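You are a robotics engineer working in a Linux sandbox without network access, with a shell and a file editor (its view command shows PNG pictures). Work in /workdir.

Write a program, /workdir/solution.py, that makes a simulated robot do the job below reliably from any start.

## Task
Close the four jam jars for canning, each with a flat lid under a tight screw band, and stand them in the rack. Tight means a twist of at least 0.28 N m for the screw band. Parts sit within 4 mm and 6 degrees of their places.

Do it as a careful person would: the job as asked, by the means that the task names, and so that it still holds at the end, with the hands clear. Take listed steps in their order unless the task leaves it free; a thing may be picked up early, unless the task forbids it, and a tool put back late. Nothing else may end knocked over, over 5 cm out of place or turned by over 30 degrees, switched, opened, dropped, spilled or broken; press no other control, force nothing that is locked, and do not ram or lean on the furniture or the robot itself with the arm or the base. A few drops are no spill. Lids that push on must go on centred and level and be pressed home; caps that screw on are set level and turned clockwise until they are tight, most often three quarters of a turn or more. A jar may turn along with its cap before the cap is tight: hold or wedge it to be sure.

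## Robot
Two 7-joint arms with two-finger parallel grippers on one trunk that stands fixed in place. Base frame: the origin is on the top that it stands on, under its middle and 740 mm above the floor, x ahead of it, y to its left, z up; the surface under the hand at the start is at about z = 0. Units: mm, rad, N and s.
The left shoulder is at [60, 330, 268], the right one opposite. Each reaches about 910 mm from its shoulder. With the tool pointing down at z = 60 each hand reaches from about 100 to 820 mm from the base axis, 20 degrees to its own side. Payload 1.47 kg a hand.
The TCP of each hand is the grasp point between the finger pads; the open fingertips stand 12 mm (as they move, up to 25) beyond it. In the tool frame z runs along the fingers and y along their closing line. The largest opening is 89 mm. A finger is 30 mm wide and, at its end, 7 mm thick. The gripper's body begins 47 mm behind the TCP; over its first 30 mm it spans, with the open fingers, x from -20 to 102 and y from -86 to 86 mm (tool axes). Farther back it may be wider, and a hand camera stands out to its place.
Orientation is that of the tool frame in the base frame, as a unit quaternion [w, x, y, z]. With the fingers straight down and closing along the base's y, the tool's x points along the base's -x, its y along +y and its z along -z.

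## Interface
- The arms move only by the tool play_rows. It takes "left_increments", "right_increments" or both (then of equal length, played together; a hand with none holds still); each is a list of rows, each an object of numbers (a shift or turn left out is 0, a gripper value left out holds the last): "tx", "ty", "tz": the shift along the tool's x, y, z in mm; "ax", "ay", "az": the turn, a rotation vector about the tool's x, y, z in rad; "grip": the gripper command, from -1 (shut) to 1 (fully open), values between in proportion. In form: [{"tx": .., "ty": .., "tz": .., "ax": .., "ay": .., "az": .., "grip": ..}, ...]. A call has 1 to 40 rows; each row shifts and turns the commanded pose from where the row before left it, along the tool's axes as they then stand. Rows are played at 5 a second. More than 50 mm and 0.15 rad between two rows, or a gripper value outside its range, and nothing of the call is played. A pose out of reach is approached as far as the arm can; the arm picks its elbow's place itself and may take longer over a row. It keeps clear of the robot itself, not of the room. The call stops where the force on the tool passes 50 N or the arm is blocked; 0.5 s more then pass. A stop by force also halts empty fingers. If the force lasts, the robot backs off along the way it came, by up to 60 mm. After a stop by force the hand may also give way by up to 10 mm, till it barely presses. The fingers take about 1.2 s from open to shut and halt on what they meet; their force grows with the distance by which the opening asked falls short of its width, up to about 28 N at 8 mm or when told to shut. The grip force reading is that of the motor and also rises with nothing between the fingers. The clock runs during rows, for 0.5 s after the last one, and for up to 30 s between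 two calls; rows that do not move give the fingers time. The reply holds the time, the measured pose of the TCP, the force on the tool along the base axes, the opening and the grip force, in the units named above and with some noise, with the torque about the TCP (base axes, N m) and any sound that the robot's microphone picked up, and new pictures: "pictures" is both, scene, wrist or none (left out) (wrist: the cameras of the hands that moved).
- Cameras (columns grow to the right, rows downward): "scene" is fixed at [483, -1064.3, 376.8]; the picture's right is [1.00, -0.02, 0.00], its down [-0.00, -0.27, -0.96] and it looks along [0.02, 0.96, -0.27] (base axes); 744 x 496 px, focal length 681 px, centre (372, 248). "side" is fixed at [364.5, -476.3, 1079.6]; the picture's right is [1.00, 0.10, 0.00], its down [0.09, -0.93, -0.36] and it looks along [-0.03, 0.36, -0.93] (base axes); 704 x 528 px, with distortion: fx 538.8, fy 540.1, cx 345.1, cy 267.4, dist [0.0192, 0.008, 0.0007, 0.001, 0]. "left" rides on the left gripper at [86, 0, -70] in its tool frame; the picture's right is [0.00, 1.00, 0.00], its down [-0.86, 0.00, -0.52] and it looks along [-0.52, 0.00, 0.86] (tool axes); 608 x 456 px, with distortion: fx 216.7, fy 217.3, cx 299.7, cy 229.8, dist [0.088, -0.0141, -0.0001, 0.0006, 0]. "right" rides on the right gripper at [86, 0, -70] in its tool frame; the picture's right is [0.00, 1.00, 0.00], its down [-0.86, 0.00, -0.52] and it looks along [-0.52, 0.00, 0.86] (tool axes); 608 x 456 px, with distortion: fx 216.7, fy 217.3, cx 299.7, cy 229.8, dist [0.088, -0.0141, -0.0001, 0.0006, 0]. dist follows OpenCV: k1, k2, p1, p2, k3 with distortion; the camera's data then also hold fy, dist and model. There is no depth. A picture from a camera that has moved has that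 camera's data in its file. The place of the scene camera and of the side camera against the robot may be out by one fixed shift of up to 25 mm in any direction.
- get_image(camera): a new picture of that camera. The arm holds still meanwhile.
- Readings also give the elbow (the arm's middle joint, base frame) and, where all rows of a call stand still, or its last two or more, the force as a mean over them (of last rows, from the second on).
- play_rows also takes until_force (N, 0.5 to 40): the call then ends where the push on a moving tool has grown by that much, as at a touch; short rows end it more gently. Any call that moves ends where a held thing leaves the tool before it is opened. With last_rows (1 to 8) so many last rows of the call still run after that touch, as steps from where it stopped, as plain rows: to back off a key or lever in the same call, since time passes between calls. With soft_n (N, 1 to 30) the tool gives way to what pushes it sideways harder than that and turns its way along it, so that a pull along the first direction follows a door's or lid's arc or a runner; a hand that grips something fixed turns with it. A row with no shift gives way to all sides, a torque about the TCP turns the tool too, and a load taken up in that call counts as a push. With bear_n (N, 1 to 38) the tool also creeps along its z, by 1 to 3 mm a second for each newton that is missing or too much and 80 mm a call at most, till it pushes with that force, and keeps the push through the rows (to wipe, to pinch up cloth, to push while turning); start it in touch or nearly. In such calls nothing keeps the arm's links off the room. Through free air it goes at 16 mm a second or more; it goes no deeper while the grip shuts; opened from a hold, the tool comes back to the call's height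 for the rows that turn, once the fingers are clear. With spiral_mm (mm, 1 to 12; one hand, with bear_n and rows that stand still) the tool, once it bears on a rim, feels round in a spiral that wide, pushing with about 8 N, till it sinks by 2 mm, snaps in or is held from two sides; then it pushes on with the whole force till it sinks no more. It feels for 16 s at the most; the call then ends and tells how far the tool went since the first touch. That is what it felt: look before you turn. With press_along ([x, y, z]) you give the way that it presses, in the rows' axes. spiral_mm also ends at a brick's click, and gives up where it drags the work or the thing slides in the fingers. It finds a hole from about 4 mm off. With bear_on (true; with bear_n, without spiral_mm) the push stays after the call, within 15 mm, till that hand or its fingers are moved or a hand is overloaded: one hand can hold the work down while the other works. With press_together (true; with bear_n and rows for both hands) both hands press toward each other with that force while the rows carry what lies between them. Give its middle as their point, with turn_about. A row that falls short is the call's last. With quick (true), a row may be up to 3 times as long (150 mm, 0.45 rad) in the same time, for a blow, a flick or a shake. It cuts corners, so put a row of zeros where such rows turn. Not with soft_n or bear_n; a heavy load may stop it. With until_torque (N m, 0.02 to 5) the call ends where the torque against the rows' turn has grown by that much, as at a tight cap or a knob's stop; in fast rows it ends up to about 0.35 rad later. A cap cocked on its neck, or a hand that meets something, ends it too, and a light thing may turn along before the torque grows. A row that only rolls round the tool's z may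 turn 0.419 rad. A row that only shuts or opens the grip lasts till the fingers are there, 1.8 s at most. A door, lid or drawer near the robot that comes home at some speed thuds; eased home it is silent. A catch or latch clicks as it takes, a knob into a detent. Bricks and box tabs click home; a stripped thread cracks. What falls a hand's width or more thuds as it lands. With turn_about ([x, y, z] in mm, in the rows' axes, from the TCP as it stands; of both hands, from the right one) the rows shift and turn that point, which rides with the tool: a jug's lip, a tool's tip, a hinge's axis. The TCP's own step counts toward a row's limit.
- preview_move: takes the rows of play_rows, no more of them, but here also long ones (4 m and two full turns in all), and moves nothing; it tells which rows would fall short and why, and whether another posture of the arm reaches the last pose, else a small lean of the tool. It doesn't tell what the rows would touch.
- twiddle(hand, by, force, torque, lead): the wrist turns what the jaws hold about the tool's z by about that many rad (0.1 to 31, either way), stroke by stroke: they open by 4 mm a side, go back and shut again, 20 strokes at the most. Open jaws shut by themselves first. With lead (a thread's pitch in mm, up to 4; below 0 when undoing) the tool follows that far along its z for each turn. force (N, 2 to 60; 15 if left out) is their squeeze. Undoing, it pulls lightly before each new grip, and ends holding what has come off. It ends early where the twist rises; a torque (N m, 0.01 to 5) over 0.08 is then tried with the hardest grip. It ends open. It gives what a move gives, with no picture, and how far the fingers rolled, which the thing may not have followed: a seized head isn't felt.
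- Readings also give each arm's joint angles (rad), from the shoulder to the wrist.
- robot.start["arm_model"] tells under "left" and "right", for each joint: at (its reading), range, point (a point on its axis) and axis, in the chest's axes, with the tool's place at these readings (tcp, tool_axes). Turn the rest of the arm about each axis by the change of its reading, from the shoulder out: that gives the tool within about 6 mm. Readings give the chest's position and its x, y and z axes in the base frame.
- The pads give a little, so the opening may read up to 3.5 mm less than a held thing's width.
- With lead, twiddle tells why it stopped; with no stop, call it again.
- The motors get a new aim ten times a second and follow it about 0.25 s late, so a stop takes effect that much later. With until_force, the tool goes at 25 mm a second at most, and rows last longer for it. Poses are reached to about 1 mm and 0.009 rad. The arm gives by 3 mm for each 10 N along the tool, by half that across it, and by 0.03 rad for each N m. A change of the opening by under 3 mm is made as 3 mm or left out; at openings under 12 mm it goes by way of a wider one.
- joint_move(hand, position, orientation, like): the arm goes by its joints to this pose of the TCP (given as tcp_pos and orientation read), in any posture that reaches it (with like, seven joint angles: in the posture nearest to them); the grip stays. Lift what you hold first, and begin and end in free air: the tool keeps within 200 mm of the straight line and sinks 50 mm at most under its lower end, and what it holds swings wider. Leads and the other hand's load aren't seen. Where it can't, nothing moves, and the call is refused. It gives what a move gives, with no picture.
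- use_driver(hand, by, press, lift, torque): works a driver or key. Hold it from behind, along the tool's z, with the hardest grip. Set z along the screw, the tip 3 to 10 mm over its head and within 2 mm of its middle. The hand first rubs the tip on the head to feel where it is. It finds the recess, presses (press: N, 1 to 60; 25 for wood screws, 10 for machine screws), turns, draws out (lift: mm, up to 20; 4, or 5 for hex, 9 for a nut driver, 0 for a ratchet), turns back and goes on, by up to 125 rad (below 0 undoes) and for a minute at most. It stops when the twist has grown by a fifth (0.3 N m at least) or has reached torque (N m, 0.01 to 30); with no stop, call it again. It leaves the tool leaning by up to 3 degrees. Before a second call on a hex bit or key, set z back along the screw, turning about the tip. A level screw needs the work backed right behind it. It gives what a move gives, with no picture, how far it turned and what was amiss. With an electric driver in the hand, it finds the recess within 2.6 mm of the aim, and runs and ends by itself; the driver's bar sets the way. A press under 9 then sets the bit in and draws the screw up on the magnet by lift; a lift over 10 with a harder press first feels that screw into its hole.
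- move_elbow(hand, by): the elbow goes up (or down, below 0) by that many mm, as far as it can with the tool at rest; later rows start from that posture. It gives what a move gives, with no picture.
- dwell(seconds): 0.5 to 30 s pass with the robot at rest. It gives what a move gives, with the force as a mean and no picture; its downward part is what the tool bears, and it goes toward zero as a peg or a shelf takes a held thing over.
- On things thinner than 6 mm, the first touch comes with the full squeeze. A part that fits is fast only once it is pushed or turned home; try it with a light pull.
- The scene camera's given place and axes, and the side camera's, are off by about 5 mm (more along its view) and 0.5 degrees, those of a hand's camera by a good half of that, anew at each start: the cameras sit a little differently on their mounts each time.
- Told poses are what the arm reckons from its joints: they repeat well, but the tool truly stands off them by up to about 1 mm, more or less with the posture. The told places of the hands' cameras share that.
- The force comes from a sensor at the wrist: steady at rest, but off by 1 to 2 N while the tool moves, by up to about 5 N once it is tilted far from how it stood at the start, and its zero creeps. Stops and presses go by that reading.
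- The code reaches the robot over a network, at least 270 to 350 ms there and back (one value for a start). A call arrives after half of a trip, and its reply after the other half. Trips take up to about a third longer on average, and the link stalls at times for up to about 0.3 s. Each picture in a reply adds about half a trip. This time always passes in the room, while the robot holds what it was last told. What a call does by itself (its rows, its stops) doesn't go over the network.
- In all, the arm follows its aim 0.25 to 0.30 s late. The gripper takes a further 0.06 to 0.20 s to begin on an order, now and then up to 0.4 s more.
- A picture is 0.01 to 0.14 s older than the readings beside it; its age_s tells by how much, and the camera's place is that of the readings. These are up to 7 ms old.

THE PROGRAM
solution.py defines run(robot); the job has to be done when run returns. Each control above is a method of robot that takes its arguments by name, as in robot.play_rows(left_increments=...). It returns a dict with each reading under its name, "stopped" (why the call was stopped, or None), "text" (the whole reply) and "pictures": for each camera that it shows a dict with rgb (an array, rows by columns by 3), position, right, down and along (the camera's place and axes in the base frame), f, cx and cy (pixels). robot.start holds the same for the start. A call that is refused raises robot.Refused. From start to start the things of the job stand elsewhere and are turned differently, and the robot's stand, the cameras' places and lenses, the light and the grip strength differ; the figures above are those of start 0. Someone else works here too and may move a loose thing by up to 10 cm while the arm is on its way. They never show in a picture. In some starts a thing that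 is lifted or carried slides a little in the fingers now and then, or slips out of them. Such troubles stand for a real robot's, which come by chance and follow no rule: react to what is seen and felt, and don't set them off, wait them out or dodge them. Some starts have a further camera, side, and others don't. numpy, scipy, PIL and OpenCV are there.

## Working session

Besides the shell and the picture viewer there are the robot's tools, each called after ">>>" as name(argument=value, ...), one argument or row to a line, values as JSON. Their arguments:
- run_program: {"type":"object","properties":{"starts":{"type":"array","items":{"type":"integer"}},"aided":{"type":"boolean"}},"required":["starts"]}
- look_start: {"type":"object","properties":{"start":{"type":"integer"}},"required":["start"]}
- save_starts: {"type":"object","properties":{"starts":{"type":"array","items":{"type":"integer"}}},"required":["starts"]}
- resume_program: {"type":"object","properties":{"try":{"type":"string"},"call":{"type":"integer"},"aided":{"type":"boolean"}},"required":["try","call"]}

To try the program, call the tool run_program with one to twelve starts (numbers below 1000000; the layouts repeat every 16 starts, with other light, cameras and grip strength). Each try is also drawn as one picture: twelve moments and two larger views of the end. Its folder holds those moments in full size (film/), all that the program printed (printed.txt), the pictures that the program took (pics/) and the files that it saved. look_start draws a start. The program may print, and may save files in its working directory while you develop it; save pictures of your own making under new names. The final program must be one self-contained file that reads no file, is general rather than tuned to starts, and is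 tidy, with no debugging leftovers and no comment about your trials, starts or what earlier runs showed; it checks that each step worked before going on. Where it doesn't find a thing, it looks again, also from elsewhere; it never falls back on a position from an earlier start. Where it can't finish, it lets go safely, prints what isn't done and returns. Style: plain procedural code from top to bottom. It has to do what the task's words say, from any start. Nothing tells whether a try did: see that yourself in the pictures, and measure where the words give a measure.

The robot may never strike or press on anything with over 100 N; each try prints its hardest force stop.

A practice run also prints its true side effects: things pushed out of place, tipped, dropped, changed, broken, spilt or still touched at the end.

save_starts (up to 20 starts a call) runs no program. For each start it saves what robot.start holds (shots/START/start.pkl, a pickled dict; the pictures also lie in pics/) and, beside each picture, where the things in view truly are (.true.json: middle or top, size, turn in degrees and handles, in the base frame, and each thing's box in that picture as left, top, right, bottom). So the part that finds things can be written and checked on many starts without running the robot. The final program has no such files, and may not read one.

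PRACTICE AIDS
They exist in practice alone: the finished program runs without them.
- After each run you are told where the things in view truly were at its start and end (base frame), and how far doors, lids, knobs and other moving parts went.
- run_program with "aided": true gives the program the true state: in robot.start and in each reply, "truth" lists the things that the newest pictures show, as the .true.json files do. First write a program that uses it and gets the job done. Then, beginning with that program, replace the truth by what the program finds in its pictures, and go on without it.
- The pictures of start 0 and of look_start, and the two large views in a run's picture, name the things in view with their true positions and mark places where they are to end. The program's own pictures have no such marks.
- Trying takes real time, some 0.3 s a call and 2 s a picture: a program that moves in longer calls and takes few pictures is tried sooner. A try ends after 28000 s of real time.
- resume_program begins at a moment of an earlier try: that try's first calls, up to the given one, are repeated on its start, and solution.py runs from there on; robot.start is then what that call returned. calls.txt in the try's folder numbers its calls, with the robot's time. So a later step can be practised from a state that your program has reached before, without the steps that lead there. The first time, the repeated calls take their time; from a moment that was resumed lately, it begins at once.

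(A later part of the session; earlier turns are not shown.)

```bash
cd /workdir; cat parts/p70_job.py parts/p90_run.py; cat dev/build.py dev/log.py dev/drop.py dev/sh.sh
```

```text
# ---------------------------------------------------------------- closing a jar

def put_lid(hand, jar):
    """Lay the held lid on the jar's mouth and see that it lies in the middle."""
    if not seat(hand, jar, lambda: at_height(jar["top"], LID_ON_JAR), "put", 5.5):
        raise Trouble("the lid does not go down onto its jar")
    mouth = at_height(jar["top"], LID_ON_JAR)
    forget(state["holds"][hand]["thing"])
    jar.update(stage=LIDDED, top=mouth)
    let_go(hand)
    pinpoint(snap(hand), jar)
    jar["skew"] = jar["top"] - mouth
    jar["askew"] = length(jar["skew"]) > min(2.5 + jar["fails"] / 2, 3.5)
    if jar["askew"]:
        raise Trouble("the lid lies off centre")


def lift_lid(hand, jar, lean):
    """Take a lid that does not sit well off its jar again."""
    lid = new_thing("lid", jar["top"])
    take(hand, lid, lean)
    state["things"].append(lid)
    jar.update(stage=BARE, top=at_height(jar["top"] - jar["skew"], JAR_TOPS[BARE]), skew=np.zeros(3))


def run_band_down(hand, jar):
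    """Set the held band on the jar, turn it into the thread under a light push and lift the jar by it."""
    hold = state["holds"][hand]
    if not seat(hand, jar, lambda: at_height(jar["top"] - 0.6 * jar["skew"].clip(-2, 2), BAND_ON_JAR), "screw", 2.5):
        jar["askew"] = True
        raise Trouble("the band does not go down over the lid")
    forget(hold["thing"])
    hold.update(thing=jar, fails=0)
    jar.update(stage=BANDED, top=at_height(jar["top"], JAR_TOPS[BANDED]), skew=np.zeros(3))
    square_up(hand)
    glide(hand, place_of(hand) - 2 * UP, tool_down(bearing(axes_of(hand)[:, 0])))
    screw(hand, STROKE, 0.8 * PITCH * STROKE / (2 * np.pi), 0.2, hold["offset"], until_torque=0.2)
    hold["lean"] = 0.0
    lift_by_band(hand, jar)


def lift_by_band(hand, jar):
    """Lift the band; the weight tells whether its thread has taken the jar along."""
    if not lifts_jar(hand):
        state["holds"][hand]["thing"] = new_thing("band", jar["top"])
        jar.update(stage=LIDDED, top=at_height(jar["top"], LID_ON_JAR))
        raise Trouble("the band has not taken the thread")
    rise(hand, HOVER["jar"])


def meetings(hand):
    """Plans for where a hand waits with its jar, how it turns the band, and how the other comes to hold the glass."""
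    holder, hold = OTHER[hand], state["holds"][hand]
    tops = np.array(list(itertools.product(range(240, 561, 60), range(-300, 301, 60), (240.0, 290.0))))
    costs = ((400 - apart(tops, state["arms"][hand]["shoulder"])).clip(0) + 2 * tops[:, 2]
             + np.abs(apart(tops, state["arms"][holder]["shoulder"]) - 560) - 3 * np.minimum(clutter_gap(tops), 150))
    costs += 120 * min(hold["thing"]["fails"], 3) * chance.random(len(tops))
    for tried, top in enumerate(tops[np.argsort(costs)[:70]]):
        yaws = bearing(top - state["arms"][hand]["shoulder"]) + np.linspace(2.0, 2.9, 4)
        axes = np.array([tool_down(yaw) for yaw in yaws])
        places = top - axes @ hold["offset"]
        turning = ways_through(hand, [(places, axes @ turn(angle * UP), OPEN["band"], hold)
                                      for angle in np.linspace(0, STROKE, 13)], resting(holder))
        if not turning or turning[0]["room"] < 4:
            continue
        sides = bearing(top - state["arms"][holder]["shoulder"]) + np.linspace(-2.0, 2.0, 21)
        axes = np.array([tool_down(side + np.pi, 1.4, side) for side in sides])
        places = top - HOLD_BELOW * UP - 8 * heading(sides)
        middles, radii, links = arm_balls(hand, turning[0]["postures"], OPEN["band"])
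        holding = ways_through(holder, [(places - back * axes[:, :, 2], axes, FULL_OPENING, None) for back in (75, 35, 0)],
                               (middles, radii - ARM_GAP * (links == 7)))
        holding = [way for way in holding if way["room"] > 4 and np.abs(way["postures"][:, 5]).min() > 0.3]
        there = turning[0]["postures"][0]
        for way, aside in itertools.product(holding[:8 if tried < 30 else 1], (0.0, 0.8)):
            wait, _ = coming = there - aside * np.outer([1, 0], np.eye(7)[0])
            ends, waiting = np.array([state["rests"][holder], way["postures"][0]]), arm_balls(hand, wait, 61, hold)
            if (clearances(hand, wait, 61, hold, resting(holder)).min() > 10
                    and clearances(holder, ends[1], FULL_OPENING, None, waiting).min() > 4
                    and leg_is_clear(hand, coming, arm_balls(holder, ends[1], FULL_OPENING), coming)
                    and (leg_is_clear(holder, ends, waiting, ends) if tried < 30
                         else find_route(holder, *ends, waiting) is not None)):
                yield wait, turning[0], way
                break


def meet(hand):
    """Bring the held jar in front of the other hand's open fingers. Gives the posture from which it came there."""
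    holder = OTHER[hand]
    rest(holder)
    if opening_of(holder) < FULL_OPENING - 3:
        grip(holder, FULL_OPENING)
    for wait, turning, holding in itertools.islice(meetings(hand), 5):
        if travel(hand, wait) and enter(holder, [holding]) and enter(hand, [turning]):
            return wait
        rest(holder)
    raise Trouble("the hands cannot meet")


def twist_of(hand):
    """The torque with which the band resists being turned clockwise, as a mean over a few readings."""
    readings = [state["reading"]] + [call("dwell", seconds=0.5) for _ in range(2)]
    return np.mean([reading[hand + "_torque"][2] for reading in readings])


def twist_home(hand, zero):
    """Turn the band of a jar that is held fast till it is tight. Gives the greatest twist that it bore."""
    hold, greatest = state["holds"][hand], 0.0
    for _ in range(4):
        first, part = bearing(axes_of(hand)[:, 0]), STROKE / 3 - 0.15
        if not all(screw(hand, part, PITCH * part / (2 * np.pi), 0.037, hold["offset"], until_torque=0.15)
                   for _ in range(3)):
            loaded = 0
            for _ in range(12):
                screw(hand, 0.025, 0.0, 0.013, hold["offset"])
                if state["reading"][hand + "_torque"][2] - zero > 0.1:
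                    greatest = max(greatest, twist_of(hand) - zero)
                    loaded += 1
                if greatest > FIRM or loaded == 5:
                    break
        if greatest > FIRM:
            break
        grip_anew(hand, hold, (first + 0.2 - bearing(axes_of(hand)[:, 0])) % (2 * np.pi) - 0.2)
    return greatest


def tighten(hand):
    """Give the glass to the other hand to hold, and twist the band tight."""
    holder, hold, wait = OTHER[hand], state["holds"][hand], meet(hand)
    top = place_of(hand) + axes_of(hand) @ hold["offset"]
    look(hand, None)
    if abs(hold["lean"]) > SLIGHT:
        raise Trouble("the jar has tilted in the fingers")
    level_load(hand, top)
    zero, (outside, axes) = twist_of(hand), state["aims"][holder]
    glass = place_of(hand) + axes_of(hand) @ (hold["offset"] * [1, 0, 1]) - HOLD_BELOW * UP
    try:
        if not slide(holder, glass - 8 * heading(bearing(axes[:, 2])), step=5, until_force=6):
            raise Trouble("the holding hand met the jar too early")
        grip(holder, SHUT["jar"])
        if not gripping(holder, "jar"):
            raise Trouble("the holding hand missed the jar")
        square_up(hand)
        twist = twist_home(hand, zero)
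    finally:
        if gripping(holder, "jar") and not gripping(hand, "band"):
            grip_anew(hand, hold)
        grip(holder, FULL_OPENING)
        slide(holder, outside, axes, step=15)
    if twist < 1.1 * TIGHT:
        raise Trouble(f"the band bore only {twist:.2f} N m")
    hold["thing"]["stage"], hold["fails"] = TIGHTENED, 0
    if abs(wait[0] - joints(hand)[0]) > 0.4:
        travel(hand, wait)


def free_ring(hand, hold):
    """An empty ring that the hand reaches, as far from the other arm as can be, or None."""
    rings = [k for k in range(len(RINGS)) if all(apart(ring_top(k), thing["top"]) > 45 for thing in lying())]
    rings.sort(key=lambda k: -apart(ring_top(k), state["arms"][OTHER[hand]]["shoulder"]))
    return next((k for k in rings if good_way(hand, "put", hold, ring_top(k))), None)


def stow(hand, ring):
    """Stand the held jar in a ring of the rack and see that it stands there."""
    jar = state["holds"][hand]["thing"]
    if not seat(hand, "rack", lambda: ring_top(ring), "put", 5.0):
        raise Trouble("the jar does not go down into its ring")
    let_go(hand)
    look(hand, jar)
    if length(jar["top"] - ring_top(ring)) > 8:
        raise Trouble("the jar does not stand in its ring")
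    jar.update(stage=RACKED, ring=ring, top=ring_top(ring))


# ---------------------------------------------------------------- the job

def can_add(hand, hold, jar):
    """Whether a hand that holds a lid or a band in this way can put it on the jar."""
    if hold["thing"]["kind"] == "lid":
        return good_way(hand, "put", hold, jar["top"])
    return abs(hold["lean"]) < SLIGHT and can_screw(hand, jar["top"])


def use_load(hand):
    """Do the next step with what the hand holds; where it cannot, put that down to be taken anew."""
    hold = state["holds"][hand]
    thing = state["busy"] = hold["thing"]
    if hold["fails"] % 3 == 2 and thing["kind"] != "lid":
        return set_aside(hand)
    if thing["upturned"]:
        return turn_over(hand)
    for jar in sorted(lying("jar"), key=lambda jar: (jar["fails"], jar is not state["jar"])):
        if NEXT_PART.get(jar["stage"]) == thing["kind"] and not jar["askew"] and can_add(hand, hold, jar):
            state["busy"] = jar
            return put_lid(hand, jar) if thing["kind"] == "lid" else run_band_down(hand, jar)
    if thing["stage"] == BANDED and abs(hold["lean"]) < SLIGHT:
        return tighten(hand)
    ring = free_ring(hand, hold) if thing["stage"] == TIGHTENED and hold["by"] == "band" else None
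    return set_aside(hand) if ring is None else stow(hand, ring)


def takers(thing):
    """The hands that can take a thing, each with the lean that it needs and how awkward that is."""
    leans = {hand: best_lean(hand, thing) for hand in HANDS}
    return [(hand, lean[0], lean[1] + abs(apart(thing["top"], state["arms"][hand]["shoulder"]) - 450) / 1000
             + thing["tries"] // 2 * chance.random()) for hand, lean in leans.items() if lean]


def open_jars():
    """The jars on which there is something to do, and for which the next part is at hand."""
    return [jar for jar in lying("jar") if jar["stage"] != RACKED and lying(NEXT_PART.get(jar["stage"]))]


def take_next():
    """Pick up the next part for a jar, or else what has to be moved so that part and jar come together."""
    first = min((jar["fails"] // 2, -jar["stage"]) for jar in open_jars())
    jars = [(jar, [hand for hand in HANDS if can_screw(hand, jar["top"])])
            for jar in open_jars() if (jar["fails"] // 2, -jar["stage"]) == first]
    jar, workers = min(jars, key=lambda entry: (entry[0] is not state["jar"], len(entry[1])))
    state["jar"] = state["busy"] = jar
    options = takers(new_thing("lid", jar["top"])) if jar["askew"] and jar["stage"] == LIDDED else []
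    jar["askew"] = False
    if options:
        hand, lean, _ = min(options, key=lambda option: option[2])
        return lift_lid(hand, jar, lean)
    if jar["stage"] < BANDED:
        kind = NEXT_PART[jar["stage"]]
        for part in lying(kind) if workers else []:
            able = takers(part)
            for hand, lean, effort in able:
                direct = (good_way(hand, "put", new_hold(part, lean), jar["top"]) if kind == "lid"
                          else hand in workers and not lean)
                if direct or kind == "band":
                    cost = (0 if direct else 3 + 2 * part["shifts"]) + 0.5 * sum(not other[1] for other in able)
                    cost += apart(part["top"], jar["top"]) / 700 + 2 * part["fails"]
                    options.append((cost + effort, hand, part, lean))
    if not options or min(option[0] for option in options) > 8.5:
        for hand, lean, effort in takers(jar):
            stuck = jar["stage"] >= BANDED and not jar["tilt"].any() and free_ring(hand, new_hold(jar, lean)) is None
            options.append((8.5 + effort + 4 * jar["shifts"] + 2 * stuck, hand, jar, lean))
    if not options:
        raise Trouble("neither hand can get at a jar")
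    _, hand, thing, lean = min(options, key=lambda option: option[0])
    state["busy"] = thing
    return take(hand, thing, lean)


def note_dropped(hand):
    """Note where a thing that has left the fingers is to be looked for; a part may have landed on its jar."""
    thing, state["holds"][hand] = state["holds"][hand]["thing"], None
    thing.update(top=at_height(place_of(hand), levels(thing)[-1]), found=False)
    for jar in lying("jar"):
        if NEXT_PART.get(jar["stage"]) == thing["kind"] and apart(jar["top"], thing["top"]) < 15:
            forget(thing)
            jar.update(stage=jar["stage"] + 1, found=False, askew=thing["kind"] == "lid")


def make_safe():
    """See what the hands still hold, and lift them clear."""
    call("dwell", seconds=0.5)
    for hand in sorted(HANDS, key=lambda hand: bool(state["holds"][hand])):
        hold = state["holds"][hand]
        state["aims"][hand] = (place_of(hand), axes_of(hand))
        if hold:
            hold["width"] = grip(hand, SHUT[hold["by"]])
            hold["fails"] += 1
            if not gripping(hand, hold["by"]):
                note_dropped(hand)
        if not state["holds"][hand] and opening_of(hand) < OPEN["lid"] - 3:
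            grip(hand, OPEN["band"])
        with contextlib.suppress(Trouble):
            rise(hand, HOVER["jar"], 10)


def work():
    """Carry on with the job from where it stands till nothing more can be done."""
    make_safe()
    survey([] if state["rests"] else learn_room())
    for _ in range(60):
        if loaded_hands():
            use_load(loaded_hands()[0])
        elif missing() and state["searches"] < SEARCHES:
            search_again()
        elif open_jars():
            take_next()
        else:
            return check_rack()
    raise Trouble("the job makes no headway")


def leave(robot):
    """Put down whatever is still held, clear the hands and tell what is not done."""
    for attempt in range(4):
        try:
            make_safe()
            for hand in loaded_hands():
                if attempt < 3:
                    set_aside(hand)
                else:
                    touch_down(hand, place_of(hand)[2])
                    let_go(hand)
            break
        except (Trouble, robot.Refused) as trouble:
            print("While clearing the hands:", trouble)
    if len(racked()) < len(RINGS):
        print(f"Not done: {len(RINGS) - len(racked())} of the jars are not closed tight and standing in the rack.")
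    else:
        print("All four jars are closed tight and stand in the rack.")


def run(robot):
    state.clear()
    state.update(robot=robot, reading=robot.start, arms={hand: read_arm(robot.start, hand) for hand in HANDS},
                 post=string_balls(POST_CAPSULES), holds=dict.fromkeys(HANDS), mounts={}, rests={}, stands=[],
                 things=[new_thing(kind, np.zeros(3), False) for kind in RADIUS for _ in RINGS], footprints=[],
                 leaflet=None, wall=None, rack=None, rack_found=False, searches=0, jar=None, busy=None)
    state["aims"] = {hand: (place_of(hand), axes_of(hand)) for hand in HANDS}
    for _ in range(PATIENCE):
        try:
            work()
            break
        except (Trouble, robot.Refused) as trouble:
            print("A step went wrong:", trouble)
            if state["busy"]:
                state["busy"]["fails"] += 1
    leave(robot)

import sys,glob,re
src='\n\n\n'.join(open(f).read().strip('\n') for f in sorted(glob.glob('/workdir/parts/p*.py')))+'\n'
for m in sys.argv[1:]:
    if m=='aided':
        sys.path.insert(0,'/workdir/dev'); from off import *
        W=[]
        for s in range(16):
            T=truth(s); L,(n,o),_=true_room(T)
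            W.append(dict(leaflet=L.tolist(),wall=(n.tolist(),float(o)),rack=true_rack(T).tolist(),things=[(t['kind'],t['top'].tolist()) for t in true_things(T)]))
        src+='WORLDS='+repr(W)+'\n'
    src+=open(f'/workdir/dev/{m}.py').read()
open('/workdir/solution.py','w').write(src); compile(src,'s','exec'); print(src.count('\n'),'lines')

# ================================================================ development wrapper
import time, pickle, traceback
np.set_printoptions(precision=1, suppress=True, linewidth=200)
DEV = {"n": 0, "pic": 0, "ctx": "", "truth": None, "t0": time.time()}
_call = call
def call(control, **a):
    t = time.time(); DEV["n"] += 1
    if state["reading"]["time"] > 2000: raise RuntimeError("time cap")
    h = a.get("hand") or a.get("camera") or ("left" if "left_increments" in a else "right" if "right_increments" in a else DEV.get("h", "left"))
    if h not in HANDS: h = "left"
    DEV["h"] = h
    try: r = _call(control, **a)
    except state["robot"].Refused as e:
        print(f"  [{DEV['n']}] {control} {h[0]} REFUSED {str(e)[:200]}", np.round(a.get("position", 0)), np.round(a.get("like", 0), 2).tolist()); raise
    if control == "preview_move":
        if "fall short" in r["text"]: print(f"  [{DEV['n']}] PREVIEW", r["text"][:300])
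    elif control == "get_image":
        DEV["truth"] = r.get("truth")
        raw = dict(r["pictures"][a["camera"]]); raw["rgb"] = cv2.imencode(".png", raw["rgb"])[1]
        DEV["pic"] += 1
        pickle.dump(dict(raw=raw, camera=a["camera"], reading={k: v for k, v in state["reading"].items() if k not in ("pictures", "truth")}, truth=r.get("truth"), ctx=DEV["ctx"], n=DEV["n"],
                         state={k: state.get(k) for k in ("things", "holds", "rack", "mounts", "leaflet", "wall", "stands")}, target=DEV.get("target")), open(f"p{DEV['pic']:03d}.pkl", "wb"))
        print(f"  [{DEV['n']}] picture p{DEV['pic']:03d} {a['camera']}")
    else:
        rows = a.get(h + "_increments", [])
        what = control[:5] + (f" grip{rows[0]['grip']:.2f}" if rows and "grip" in rows[0] else f" x{len(rows)}" if rows else "") + "".join(f" {k[6:]}{v}" for k, v in a.items() if k.startswith("until"))
        ex = {k: v for k, v in r.items() if k not in DEV["keys"] and k != "truth" and "joints allow" not in k and "mean force" not in k and "stopped in" not in k}
        if control == "joint_move" and np.abs(joints(h) - a["like"]).max() > 0.08: ex["QERR"] = np.round(joints(h) - a["like"], 2).tolist()
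        print(f"  [{DEV['n']}] {h[0]} {what} t={r['time']} p={r[h+'_tcp_pos']} yaw={np.degrees(bearing(axes_of(h)[:,0])):.0f} F={r.get(h+'_mean force') or r[h+'_force']} Tz={r[h+'_torque'][2]} w={r[h+'_gripper_width']} {(r['stopped'] or '').replace('the force on the tool changed by as much as was asked','F')[:110]}", ex or "")
    return r
def _spy(name):
    f = globals()[name]
    def w(*a):
        show = [f"{x['kind']}{x['top']}" if isinstance(x, dict) and "top" in x else len(x) if isinstance(x, (list, dict)) else x for x in a]
        DEV["ctx"] = name
        print(name.upper(), *show, f"(real {time.time() - DEV['t0']:.0f})")
        try: r = f(*a)
        except Trouble as e:
            print("TROUBLE in", name, e); raise
        if r is not None: print("   ->", name, (len(r), state["mounts"]) if isinstance(r, list) else r)
        return r
    globals()[name] = w
for _n in ("take", "put_lid", "run_band_down", "tighten", "twist_home", "stow", "set_aside", "survey", "make_safe", "calibrate", "learn_room", "check_rack", "search_again", "grip_anew", "lift_lid", "note_dropped", "turn_over"):
    if _n in globals(): _spy(_n)
_lower = lower
def lower(hand, top, **k):
    r = _lower(hand, top, **k); print(f"   lower {top} -> {r:.1f}"); return r
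def _true(near, reach=45):
    return [(t["name"].split()[-1], t["centre"], t["tilt"], t["yaw"]) for t in DEV["truth"] or [] if t["name"].split()[-1] in RADIUS and apart(np.array(t["centre"]), near) < reach]
_look = look
def look(hand, target):
    DEV["target"] = target; before = [(t, t["top"].copy()) for t in lying()]; r = _look(hand, target)
    for t, top in before:
        if length(t["top"] - top) > 8: print("   MOVED", t["kind"], top, t["top"], _true(t["top"]))
    if not r: print("   NOTCALM")
    return r
_pinpoint = pinpoint
def pinpoint(picture, thing):
    top = thing["top"].copy(); r = _pinpoint(picture, thing); print("   pin", thing["kind"] + " UPTURNED" * thing["upturned"], thing["top"], "by", thing["top"] - top, _true(thing["top"], 20)); return r
_check_hold = check_hold
def check_hold(hand, picture):
    h = state["holds"][hand]; o = h["offset"].copy(); l = h["lean"]; r = _check_hold(hand, picture)
    print("   SLID" if length(h["offset"] - o) > 2.8 or abs(h["lean"] - l) > 0.03 else "   hold", h["offset"], "by", h["offset"] - o, f"lean {h['lean']:.3f}", [(k, (np.array(c) - place_of(hand)) @ axes_of(hand), t, y) for k, c, t, y in _true(place_of(hand), 30) if c[2] > 95]); return r
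_take_stock = take_stock
def take_stock(pictures):
    m = missing(); _take_stock(pictures); print("   STOCK missing", len(missing()), *[f"{t['kind']}{t['stage'] or ''}{t['top'].round().astype(int).tolist()}" for t in m if t["found"]], "rack", state["rack"])
_resting_side = resting_side
def resting_side(hand, unloaded):
    r = _resting_side(hand, unloaded); print("   SIDE", np.round(r[:2], 2).tolist(), "torque", np.subtract(state["reading"][hand + "_torque"], unloaded).round(2).tolist(), state["reading"][hand + "_force"]); return r
_run = run
def run(robot):
    DEV["keys"] = set(robot.start)
    pickle.dump(robot.start, open("start.pkl", "wb"))
    try: _run(robot)
    except Exception: print("CRASH", traceback.format_exc())
    print(f"END real {time.time() - DEV['t0']:.0f}")
    print(" " * 2500)

# ================================================================ development: drop closed jars on purpose
_rng = np.random.default_rng()
_stow = stow
def stow(hand, ring):
    jar = state["holds"][hand]["thing"]
    if jar.get("drops", 0) < 2:
        jar["drops"] = jar.get("drops", 0) + 1
        hold = state["holds"][hand]; rest(OTHER[hand])
        for _ in range(30):
            if jar["drops"] == 1: spots = free_spots(); place = spots[_rng.integers(min(len(spots), 4))]
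            else: place = at_height(state["rack"], 0) + _rng.uniform(-100, 100, 3) * [1, 1, 0]
            ways = ways_to(hand, "take", hold, at_height(place, 180))
            if ways and travel(hand, ways[0]["postures"][0]): break
        rows = [{"grip": 0.7}]
        if jar["drops"] == 1:
            glide(hand, place_of(hand) - _rng.uniform(0, 60) * UP, turn(_rng.uniform(0.0, 0.75) * heading(_rng.uniform(0, 6.3))) @ axes_of(hand))
        print("DROP", jar["drops"], place_of(hand), np.round(seen_from(state["rack"], place_of(hand))), f"tilt {np.arccos(-axes_of(hand)[2,2]):.2f}")
        grip(hand, 76); call("dwell", seconds=1)
        raise Trouble("dropped on purpose")
    return _stow(hand, ring)
def tighten(hand):
    state["holds"][hand]["thing"]["stage"] = TIGHTENED
_find_tilted = find_tilted
def find_tilted(pictures, jar):
    _find_tilted(pictures, jar); print("   TILTED", jar["found"], jar["top"], np.round(turn(jar["tilt"])[:, 2], 2).tolist(), _true(jar["top"], 60 if jar["found"] else 150))
SEARCHES = 1
tidy(){ sed 's/; the commanded.*//; s/stopped in row/STOP/; s/ play_//; s/(left hand)//; s/(right hand)//; s/the torque grew by the amount asked//' | cut -c1-${1:-170}; }
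export OMP_NUM_THREADS=1
brief(){ for d in "$@"; do echo "== $d $(grep -h 'twist_home' $d/printed.txt | awk '{printf "%.2f ", $3}') lower: $(grep -h '   lower' $d/printed.txt | awk '{printf "%s ", $NF}')"; grep -E "went wrong|MOVED|SLID|CRASH|Error|REFUSED|PREVIEW|Not done|All four|While clear" $d/printed.txt | cut -c1-${W:-200} | uniq -c | head -${N:-12}; done; }
```

```bash
cd /workdir; source dev/sh.sh; for s in 4 13 14; do echo "=== $s"; grep -E "DROP|TILTED|went wrong|TAKE jar|CRASH|Error|Not done|All four|SET_ASIDE|STOW" runs/024_start$s/printed.txt | cut -c1-190 | uniq -c | head -60; done
```

```text
=== 4
      1 SET_ASIDE right (real 115)
      1 DROP 1 [ 403.9 -193.2  166.6] [-178.  -82.  167.] tilt 0.53
      1 A step went wrong: dropped on purpose
      1 NOTE_DROPPED left (real 295)
      1    TILTED True [517.5 -89.6  27.1] [0.78, 0.61, -0.14] [('lid', [517.0, -89.0, 29.0], 89, -48.0), ('jar', [485.0, -115.0, 29.0], 89, -54.0), ('band', [515.0, -90.0, 30.0], 89, -50.0)]
      1 SET_ASIDE right (real 347)
      1 DROP 2 [424.1 -65.1 199.4] [-51. -57. 199.] tilt 0.01
      1 A step went wrong: dropped on purpose
      1 NOTE_DROPPED right (real 429)
      1    TILTED True [374.  -22.   76.7] [-0.7, 0.58, 0.42] [('lid', [378.0, -25.0, 74.0], 63, 85.0), ('jar', [404.0, -47.0, 58.0], 63, -57.0), ('band', [377.0, -25.0, 76.0], 63, 67.0)]
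      1 SET_ASIDE left (real 521)
      1 DROP 1 [ 359.3 -211.4  164.5] [-210.  -46.  164.] tilt 0.02
      1 A step went wrong: dropped on purpose
      1 NOTE_DROPPED right (real 669)
      1    TILTED True [ 440.7 -313.3   28. ] [0.61, -0.79, -0.1] [('jar', [416.0, -280.0, 29.0], 89, 31.0), ('lid', [441.0, -311.0, 28.0], 86, 58.0), ('band', [440.0, -310.0, 30.0], 89, -140.0)]
      1 SET_ASIDE right (real 712)
      1 DROP 2 [487.2  92.1 199.6] [119. -63. 200.] tilt 0.00
      1 A step went wrong: dropped on purpose
      1 NOTE_DROPPED right (real 808)
      1    TILTED True [574.  152.   29.2] [0.88, 0.46, -0.1] [('jar', [537.0, 133.0, 29.0], 89, 118.0), ('lid', [571.0, 151.0, 29.0], 89, -63.0), ('band', [571.0, 151.0, 30.0], 89, 117.0)]
      1 SET_ASIDE right (real 896)
      1 DROP 1 [ 344.9 -210.3  144.1] [-214.  -32.  144.] tilt 0.60
      1 A step went wrong: dropped on purpose
      1 NOTE_DROPPED right (real 1068)
      1    TILTED False [ 345.4 -210.3   80.5] [0.0, 0.0, 1.0] [('jar', [328.0, -170.0, 38.0], 0, -140.0), ('lid', [327.0, -170.0, 76.0], 0, -64.0), ('band', [328.0, -170.0, 76.0], 0, -76.0)]
      1 DROP 2 [350.6  63.3 200. ] [ 45.  55. 200.] tilt 0.00
      1 A step went wrong: dropped on purpose
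      1 NOTE_DROPPED left (real 1128)
      1    TILTED True [408.   40.7  73.2] [0.87, -0.37, 0.34] [('jar', [371.0, 55.0, 58.0], 67, -105.0), ('lid', [403.0, 41.0, 72.0], 67, 4.0), ('band', [403.0, 42.0, 73.0], 67, -40.0)]
      1 SET_ASIDE right (real 1227)
      1 DROP 1 [209.5   0.9 145.1] [-61. 167. 145.] tilt 0.38
      1 A step went wrong: dropped on purpose
      1 NOTE_DROPPED right (real 1378)
      1    TILTED True [ 98.  -11.7  39.8] [-0.97, -0.23, 0.08] [('jar', [138.0, -2.0, 34.0], 81, -56.0), ('lid', [102.0, -12.0, 39.0], 81, 98.0), ('band', [102.0, -12.0, 40.0], 81, -71.0)]
      3 A step went wrong: neither hand can get at a jar
      1 SET_ASIDE left (real 1439)
      1 STOW right 2 (real 1518)
      1 A step went wrong: the jar does not go down into its ring
      1 STOW right 2 (real 1677)
      1 A step went wrong: the jar does not go down into its ring
      1 SET_ASIDE right (real 1830)
      1 SET_ASIDE left (real 1888)
      1 A step went wrong: there is no room to put the jar down
      1 SET_ASIDE left (real 1894)
      1 A step went wrong: there is no room to put the jar down
      1 SET_ASIDE left (real 1900)
      1 A step went wrong: there is no room to put the jar down
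      1 SET_ASIDE left (real 1906)
      1 A step went wrong: there is no room to put the jar down
      1 SET_ASIDE left (real 1913)
      1 A step went wrong: there is no room to put the jar down
      1 SET_ASIDE left (real 1920)
      1 A step went wrong: there is no room to put the jar down
      1 SET_ASIDE left (real 1927)
      1 A step went wrong: there is no room to put the jar down
      1 SET_ASIDE left (real 1934)
      1 A step went wrong: there is no room to put the jar down
      1 SET_ASIDE left (real 1940)
      1 A step went wrong: there is no room to put the jar down
      1 SET_ASIDE left (real 1947)
=== 13
      1 SET_ASIDE left (real 152)
      1 DROP 1 [ 268.5 -121.4  153.2] [-224.  -22.  153.] tilt 0.67
      1 A step went wrong: dropped on purpose
      1 NOTE_DROPPED left (real 347)
      1    TILTED False [ 268.3 -121.    80.5] [0.0, 0.0, 1.0] [('jar', [235.0, -36.0, 38.0], 0, -55.0), ('lid', [182.0, -98.0, 22.0], 0, -135.0), ('jar', [339.0, -128.0, 29.0], 89, 179.0), ('lid', 
      1    TILTED True [ 339.5 -169.8   31.5] [-0.0, -1.0, -0.08] [('jar', [339.0, -128.0, 29.0], 89, 179.0), ('lid', [338.0, -167.0, 29.0], 87, -2.0), ('band', [338.0, -166.0, 30.0], 89, 178.0)]
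      1 A step went wrong: neither hand can get at a jar
      1 DROP 1 [239.7 105.5 161.9] [-65. 143. 162.] tilt 0.04
      1 A step went wrong: dropped on purpose
      1 NOTE_DROPPED left (real 559)
      1    TILTED True [147.6  26.7  28.3] [-0.72, -0.68, -0.14] [('jar', [177.0, 57.0, 29.0], 89, 131.0), ('lid', [146.0, 32.0, 29.0], 87, 129.0), ('band', [148.0, 33.0, 30.0], 89, -51.0)]
      1 A step went wrong: neither hand can get at a jar
      1 SET_ASIDE left (real 665)
      1 DROP 1 [403.6 252.5 184.1] [152. 108. 184.] tilt 0.56
      1 A step went wrong: dropped on purpose
      1 NOTE_DROPPED left (real 818)
      1    TILTED True [510.1 359.8  27.9] [0.7, 0.7, -0.09] [('jar', [479.0, 330.0, 29.0], 89, -44.0), ('lid', [505.0, 358.0, 29.0], 88, 146.0), ('band', [504.0, 358.0, 30.0], 89, 137.0)]
      1 SET_ASIDE left (real 863)
      1 DROP 2 [384.4 -14.9 199.7] [-68. -45. 200.] tilt 0.00
      1 A step went wrong: dropped on purpose
      1 NOTE_DROPPED left (real 958)
      4    TILTED False [384.6 -14.3  80.5] [0.0, 0.0, 1.0] [('jar', [384.0, -14.0, 74.0], 0, 98.0), ('lid', [385.0, -14.0, 112.0], 0, 49.0), ('jar', [339.0, -128.0, 29.0], 89, 179.0), ('band', [384
      1    TILTED True [384.8 -14.  117. ] [0.0, 0.0, 1.0] [('jar', [384.0, -14.0, 74.0], 0, 98.0), ('lid', [385.0, -14.0, 112.0], 0, 49.0), ('band', [384.0, -14.0, 111.0], 0, -12.0)]
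      1 SET_ASIDE right (real 1152)
      1 DROP 1 [343.8 238.7 175.4] [104. 146. 175.] tilt 0.28
      1 A step went wrong: dropped on purpose
      1 NOTE_DROPPED left (real 1311)
      1    TILTED True [194.9 209.5  28.1] [-0.9, -0.43, -0.12] [('jar', [232.0, 228.0, 30.0], 89, 116.0), ('lid', [198.0, 211.0, 29.0], 89, -57.0), ('band', [198.0, 211.0, 30.0], 89, -63.0)]
      1 SET_ASIDE left (real 1358)
      1 DROP 2 [412.1 159.7 200.3] [ 85.  43. 200.] tilt 0.00
      1 A step went wrong: dropped on purpose
      1 NOTE_DROPPED left (real 1453)
      8    TILTED False [412.1 160.   80.5] [0.0, 0.0, 1.0] [('jar', [396.0, 157.0, 74.0], 0, 156.0), ('lid', [395.0, 157.0, 112.0], 0, 77.0), ('band', [396.0, 157.0, 111.0], 0, 8.0)]
      1    TILTED True [395.8 157.2 117.7] [-0.0, 0.0, 1.0] [('jar', [396.0, 157.0, 74.0], 0, 156.0), ('lid', [395.0, 157.0, 112.0], 0, 77.0), ('band', [396.0, 157.0, 111.0], 0, 8.0)]
      1 STOW left 3 (real 1653)
      2 A step went wrong: neither hand can get at a jar
      1 SET_ASIDE left (real 1723)
      1 DROP 2 [375.  160.2 199.3] [ 61.  74. 199.] tilt 0.00
      1 A step went wrong: dropped on purpose
      1 NOTE_DROPPED right (real 1822)
      8    TILTED False [374.6 160.1  80.5] [0.0, 0.0, 1.0] [('jar', [457.0, 72.0, 46.0], 0, 178.0), ('lid', [456.0, 72.0, 84.0], 0, 98.0), ('jar', [374.0, 160.0, 74.0], 0, -117.0), ('lid', [375.0, 
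      1    TILTED True [374.1 159.9 117. ] [-0.0, 0.0, 1.0] [('jar', [374.0, 160.0, 74.0], 0, -117.0), ('lid', [375.0, 160.0, 112.0], 0, -167.0), ('band', [374.0, 160.0, 112.0], 0, -22.0)]
      1 STOW left 0 (real 2026)
      1 STOW right 2 (real 2095)
     13 A step went wrong: neither hand can get at a jar
      1 Not done: 1 of the jars are not closed tight and standing in the rack.
=== 14
      1 DROP 1 [ 358.7 -120.4  163.3] [-159. -120.  163.] tilt 0.67
      1 A step went wrong: dropped on purpose
      1 NOTE_DROPPED left (real 280)
      1    TILTED True [439.7 -34.   29.8] [0.54, 0.82, -0.2] [('jar', [418.0, -66.0, 29.0], 89, -36.0), ('lid', [441.0, -35.0, 29.0], 88, 159.0), ('band', [440.0, -36.0, 30.0], 89, -37.0)]
      1 A step went wrong: neither hand can get at a jar
      1 DROP 1 [358.9 268.3 161.7] [115. 156. 162.] tilt 0.58
      1 A step went wrong: dropped on purpose
      1 NOTE_DROPPED left (real 478)
      1    TILTED True [474.4 366.8  27.9] [0.66, 0.75, -0.06] [('jar', [446.0, 335.0, 30.0], 89, 131.0), ('lid', [471.0, 365.0, 29.0], 87, 143.0), ('band', [470.0, 364.0, 30.0], 89, 140.0)]
      1 SET_ASIDE left (real 521)
      1 DROP 2 [467.4  81.  200.8] [ 60. -53. 201.] tilt 0.00
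      1 A step went wrong: dropped on purpose
      1 NOTE_DROPPED left (real 633)
      1    TILTED True [402.3  62.9  74.4] [-0.9, -0.25, 0.37] [('jar', [439.0, 73.0, 58.0], 66, 14.0), ('lid', [406.0, 63.0, 73.0], 66, 115.0), ('band', [407.0, 64.0, 73.0], 66, 114.0)]
      1 SET_ASIDE right (real 722)
      1 DROP 1 [283.9 -92.  188.5] [-192.  -47.  188.] tilt 0.22
      1 A step went wrong: dropped on purpose
      1 NOTE_DROPPED left (real 863)
      1    TILTED True [242.8  58.5  28.1] [-0.39, 0.92, -0.09] [('jar', [258.0, 20.0, 29.0], 89, -155.0), ('lid', [242.0, 55.0, 29.0], 89, -156.0), ('band', [242.0, 54.0, 30.0], 89, 25.0)]
      1 A step went wrong: neither hand can get at a jar
      1 SET_ASIDE left (real 947)
      1 DROP 1 [ 299.9 -120.6  141.4] [-201.  -79.  141.] tilt 0.60
      1 A step went wrong: dropped on purpose
      1 NOTE_DROPPED left (real 1092)
      1    TILTED True [310.6 -28.9  78.6] [0.07, 0.64, 0.76] [('lid', [310.0, -32.0, 74.0], 40, -10.0), ('jar', [307.0, -57.0, 46.0], 40, -69.0), ('band', [310.0, -33.0, 74.0], 40, -39.0)]
      1 SET_ASIDE left (real 1141)
      1 DROP 2 [355.2 -10.  200. ] [-84. -39. 200.] tilt 0.00
      1 A step went wrong: dropped on purpose
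      1 NOTE_DROPPED left (real 1290)
      1    TILTED True [382.1   7.    3.7] [-0.12, 0.16, -0.98] [('lid', [373.0, 34.0, 101.0], 32, 136.0), ('jar', [383.0, 15.0, 70.0], 32, 56.0), ('band', [374.0, 33.0, 102.0], 32, 87.0)]
      4 A step went wrong: neither hand can get at a jar
      1 A step went wrong: the jar is not where it was
      1    TILTED True [402.8  63.5  75.6] [-0.88, -0.22, 0.42] [('jar', [439.0, 73.0, 58.0], 62, 12.0), ('lid', [406.0, 65.0, 74.0], 62, 113.0), ('lid', [373.0, 34.0, 101.0], 32, 136.0), ('jar', [3
      1 A step went wrong: the jar is not where it was
      1    TILTED True [403.   63.6  73.8] [-0.89, -0.22, 0.4] [('jar', [439.0, 73.0, 58.0], 62, 12.0), ('lid', [406.0, 65.0, 74.0], 62, 113.0), ('lid', [373.0, 34.0, 101.0], 32, 136.0), ('jar', [38
      8 A step went wrong: neither hand can get at a jar
      1 A step went wrong: the jar is not where it was
      1    TILTED True [402.9  64.5  74.5] [-0.89, -0.2, 0.41] [('jar', [439.0, 73.0, 58.0], 62, 12.0), ('lid', [406.0, 65.0, 74.0], 62, 113.0), ('lid', [373.0, 34.0, 101.0], 32, 136.0), ('jar', [38
      1 A step went wrong: the jar is not where it was
      1 Not done: 4 of the jars are not closed tight and standing in the rack.
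```

```bash
cd /workdir; cat dev/t_w5.py; cat dev/ed.py; cat dev/fake.py
```

```text
from off import *
xs=np.arange(-750,751,4.); ys=np.arange(-250,550,4.); res={}
B,S=[a.ravel() for a in np.meshgrid(np.arange(96,232,4),np.arange(-.33,.34,.015))]
rows=((B[:,None]/np.cos(S[:,None])+np.tan(S[:,None])*xs+250)/4).round().astype(int); cols=np.arange(len(xs))
for f in sorted(glob.glob('/tmp/wall_*.pkl')):
    W,L,n,C,sh=pickle.load(open(f,'rb')); W=W.astype(np.float32); t=np.cross(n,UP); pts=np.array([C+480*n+k*t for k in (-400,0,400)])
    con=sum(np.nansum(np.roll(W,w,1)-np.roll(W,-w,1),0) for w in (2,5,10))
    seen=np.isfinite(W).sum(0); M=np.where(seen>0,np.nansum(W,0)/np.maximum(seen,1),np.nan)
    conM=sum(np.nan_to_num(np.roll(M,w,0)-np.roll(M,-w,0)) for w in (2,5,10))
    for name,m in (('con',con),('mean',conM)):
        sc=m[rows,cols].sum(1)
        for th in (0.9999,0.93,0.87):
            k=np.where(sc>th*sc.max())[0]; k=k[[S[k].argmin(),S[k].argmax(),sc[k].argmax()]]; N=heading(L[2]+S[k]+np.pi/2); d=np.maximum(N[:,:2]@L[:2]+B[k]-10,(np.array(sh)@N.T).max(0)+140)
            res.setdefault((name,th),[]).append((d-pts@N.T).min(1))
    if '024_start1.' in f: print({k:v[-1].round().tolist() for k,v in res.items()})
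for k,v in res.items(): v=np.array(v); print(k,len(v),'worst far',np.sort(v.max(1))[-6:].round(),'worst near',np.sort(v.min(1))[:6].round(),'median',np.median(v).round())
def sub(f,*pairs):
    f='/workdir/parts/'+f+'.py' if '/' not in f else f
    s=open(f).read()
    for a,b in zip(pairs[::2],pairs[1::2]):
        assert s.count(a)==1,(s.count(a),a)
        s=s.replace(a,b)
    open(f,'w').write(s)
def redef(f,name,text):
    import re
    f='/workdir/parts/'+f+'.py'; s=open(f).read()
    m=re.search(r'^def '+name+r'\(.*?(?=^def |^# -----|\Z)',s,re.S|re.M)
    s=s[:m.start()]+(text.strip('\n')+'\n\n\n' if text.strip() else '')+s[m.end():]
    open(f,'w').write(s.rstrip('\n')+'\n\n')
"""kinematic dry run of the planner with perfect knowledge"""
import off; from off import *
class Fake:
    class Refused(Exception): pass
    def __init__(s,d): s.r={k:v for k,v in d.items() if k!='pictures'}; s.r['stopped']=None; s.n=0; s.tw=0; s.minroom=99; s.log=[]
    def set(s,h,q):
        p,R,_=forward(h,q); s.r=dict(s.r); s.r[h+'_joint angles']=np.ravel(q); s.r[h+'_tcp_pos']=p[0]; s.r[h+'_orientation']=np.roll(Rotation.from_matrix(R[0]).as_quat(),1)
    def joint_move(s,hand,like,**k): s.set(hand,np.array(like)); s.r['stopped']=None; s.n+=1; return s.r
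    def preview_move(s,**k): return {'text':'ok'}
    def dwell(s,**k):
        for h in HANDS:
            H=state['holds'][h]; s.r[h+'_mean force']=[0,0,-2.3 if H and H['thing']['kind']=='jar' else 0]; s.r[h+'_torque']=[0,0,s.tw]
        return s.r
    def play_rows(s,until_force=None,until_torque=None,**k):
        h='left' if 'left_increments' in k else 'right'; rows=k[h+'_increments']; s.r['stopped']=None
        if 'grip' in rows[0]:
            w=(rows[0]['grip']+1)*44.5
            s.r[h+'_gripper_width']=w if w>60 else 53.2 if w>1 else 59.; s.tw=0
            return s.r
        p,R=state['aims'][h]; q=joints(h)
        if until_force==3.5: rows=rows[:7]; s.r['stopped']='force'
        if until_torque==0.15: s.tw=.45; s.r['stopped']='torque'
        for r in rows:
            p=p+R@[r['tx'],r['ty'],r['tz']]; R=R@turn([r['ax'],r['ay'],r['az']]); q,ok=solve(h,p[None],R[None],q)
        s.set(h,q[0]); s.r[h+'_torque']=[0,0,s.tw]; return s.r
off.look=lambda hand,target:True
off.pinpoint=lambda *a:True
off.snap=lambda h:None
LOG=[]
def spy(name,f):
    g=getattr(off,name)
    def w(*a):
        LOG.append(f(*a)); return g(*a)
    setattr(off,name,w)
xy=lambda t:'%d,%d'%tuple(t['top'][:2])
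spy('take',lambda h,t,l:f"{h[0].upper()}:{t['kind']}({xy(t)}){'@%.1f'%l if l else ''}")
spy('put_lid',lambda h,j:f'>({xy(j)})'); spy('run_band_down',lambda h,j:'>screw'); spy('tighten',lambda h:'>T'); spy('stow',lambda h,r:'>rack\n   '); spy('set_aside',lambda h:'>ASIDE')
def dry(s,edit=None,quiet=False):
    true_world(s); n,o=state['wall']; state['wall']=(n,o+10)
    if edit: edit()
    state['rests']={h:find_rest(h) for h in HANDS}
    F=Fake(start(s)); state.update(robot=F,aims={},jar=None,busy=None,footprints=np.array([t['top'] for t in lying()]))
    for h in HANDS: F.set(h,state['rests'][h])
    state['reading']=F.r; LOG.clear(); t=time.time(); err=''
    try:
        for k in range(45):
            held=[h for h in HANDS if state['holds'][h]]
            if held: off.use_load(held[0])
            elif all(j['stage']==RACKED for j in lying('jar')): break
            else: off.take_next()
        else: err='LOOP'
    except Trouble as e: err='TROUBLE '+str(e)
    if err or not quiet: print(s,err,f'{time.time()-t:.0f}s moves {F.n}\n   ',' '.join(LOG),flush=True)
    return err
if __name__=='__main__':
    for s in map(int,sys.argv[1:]): dry(s)
```

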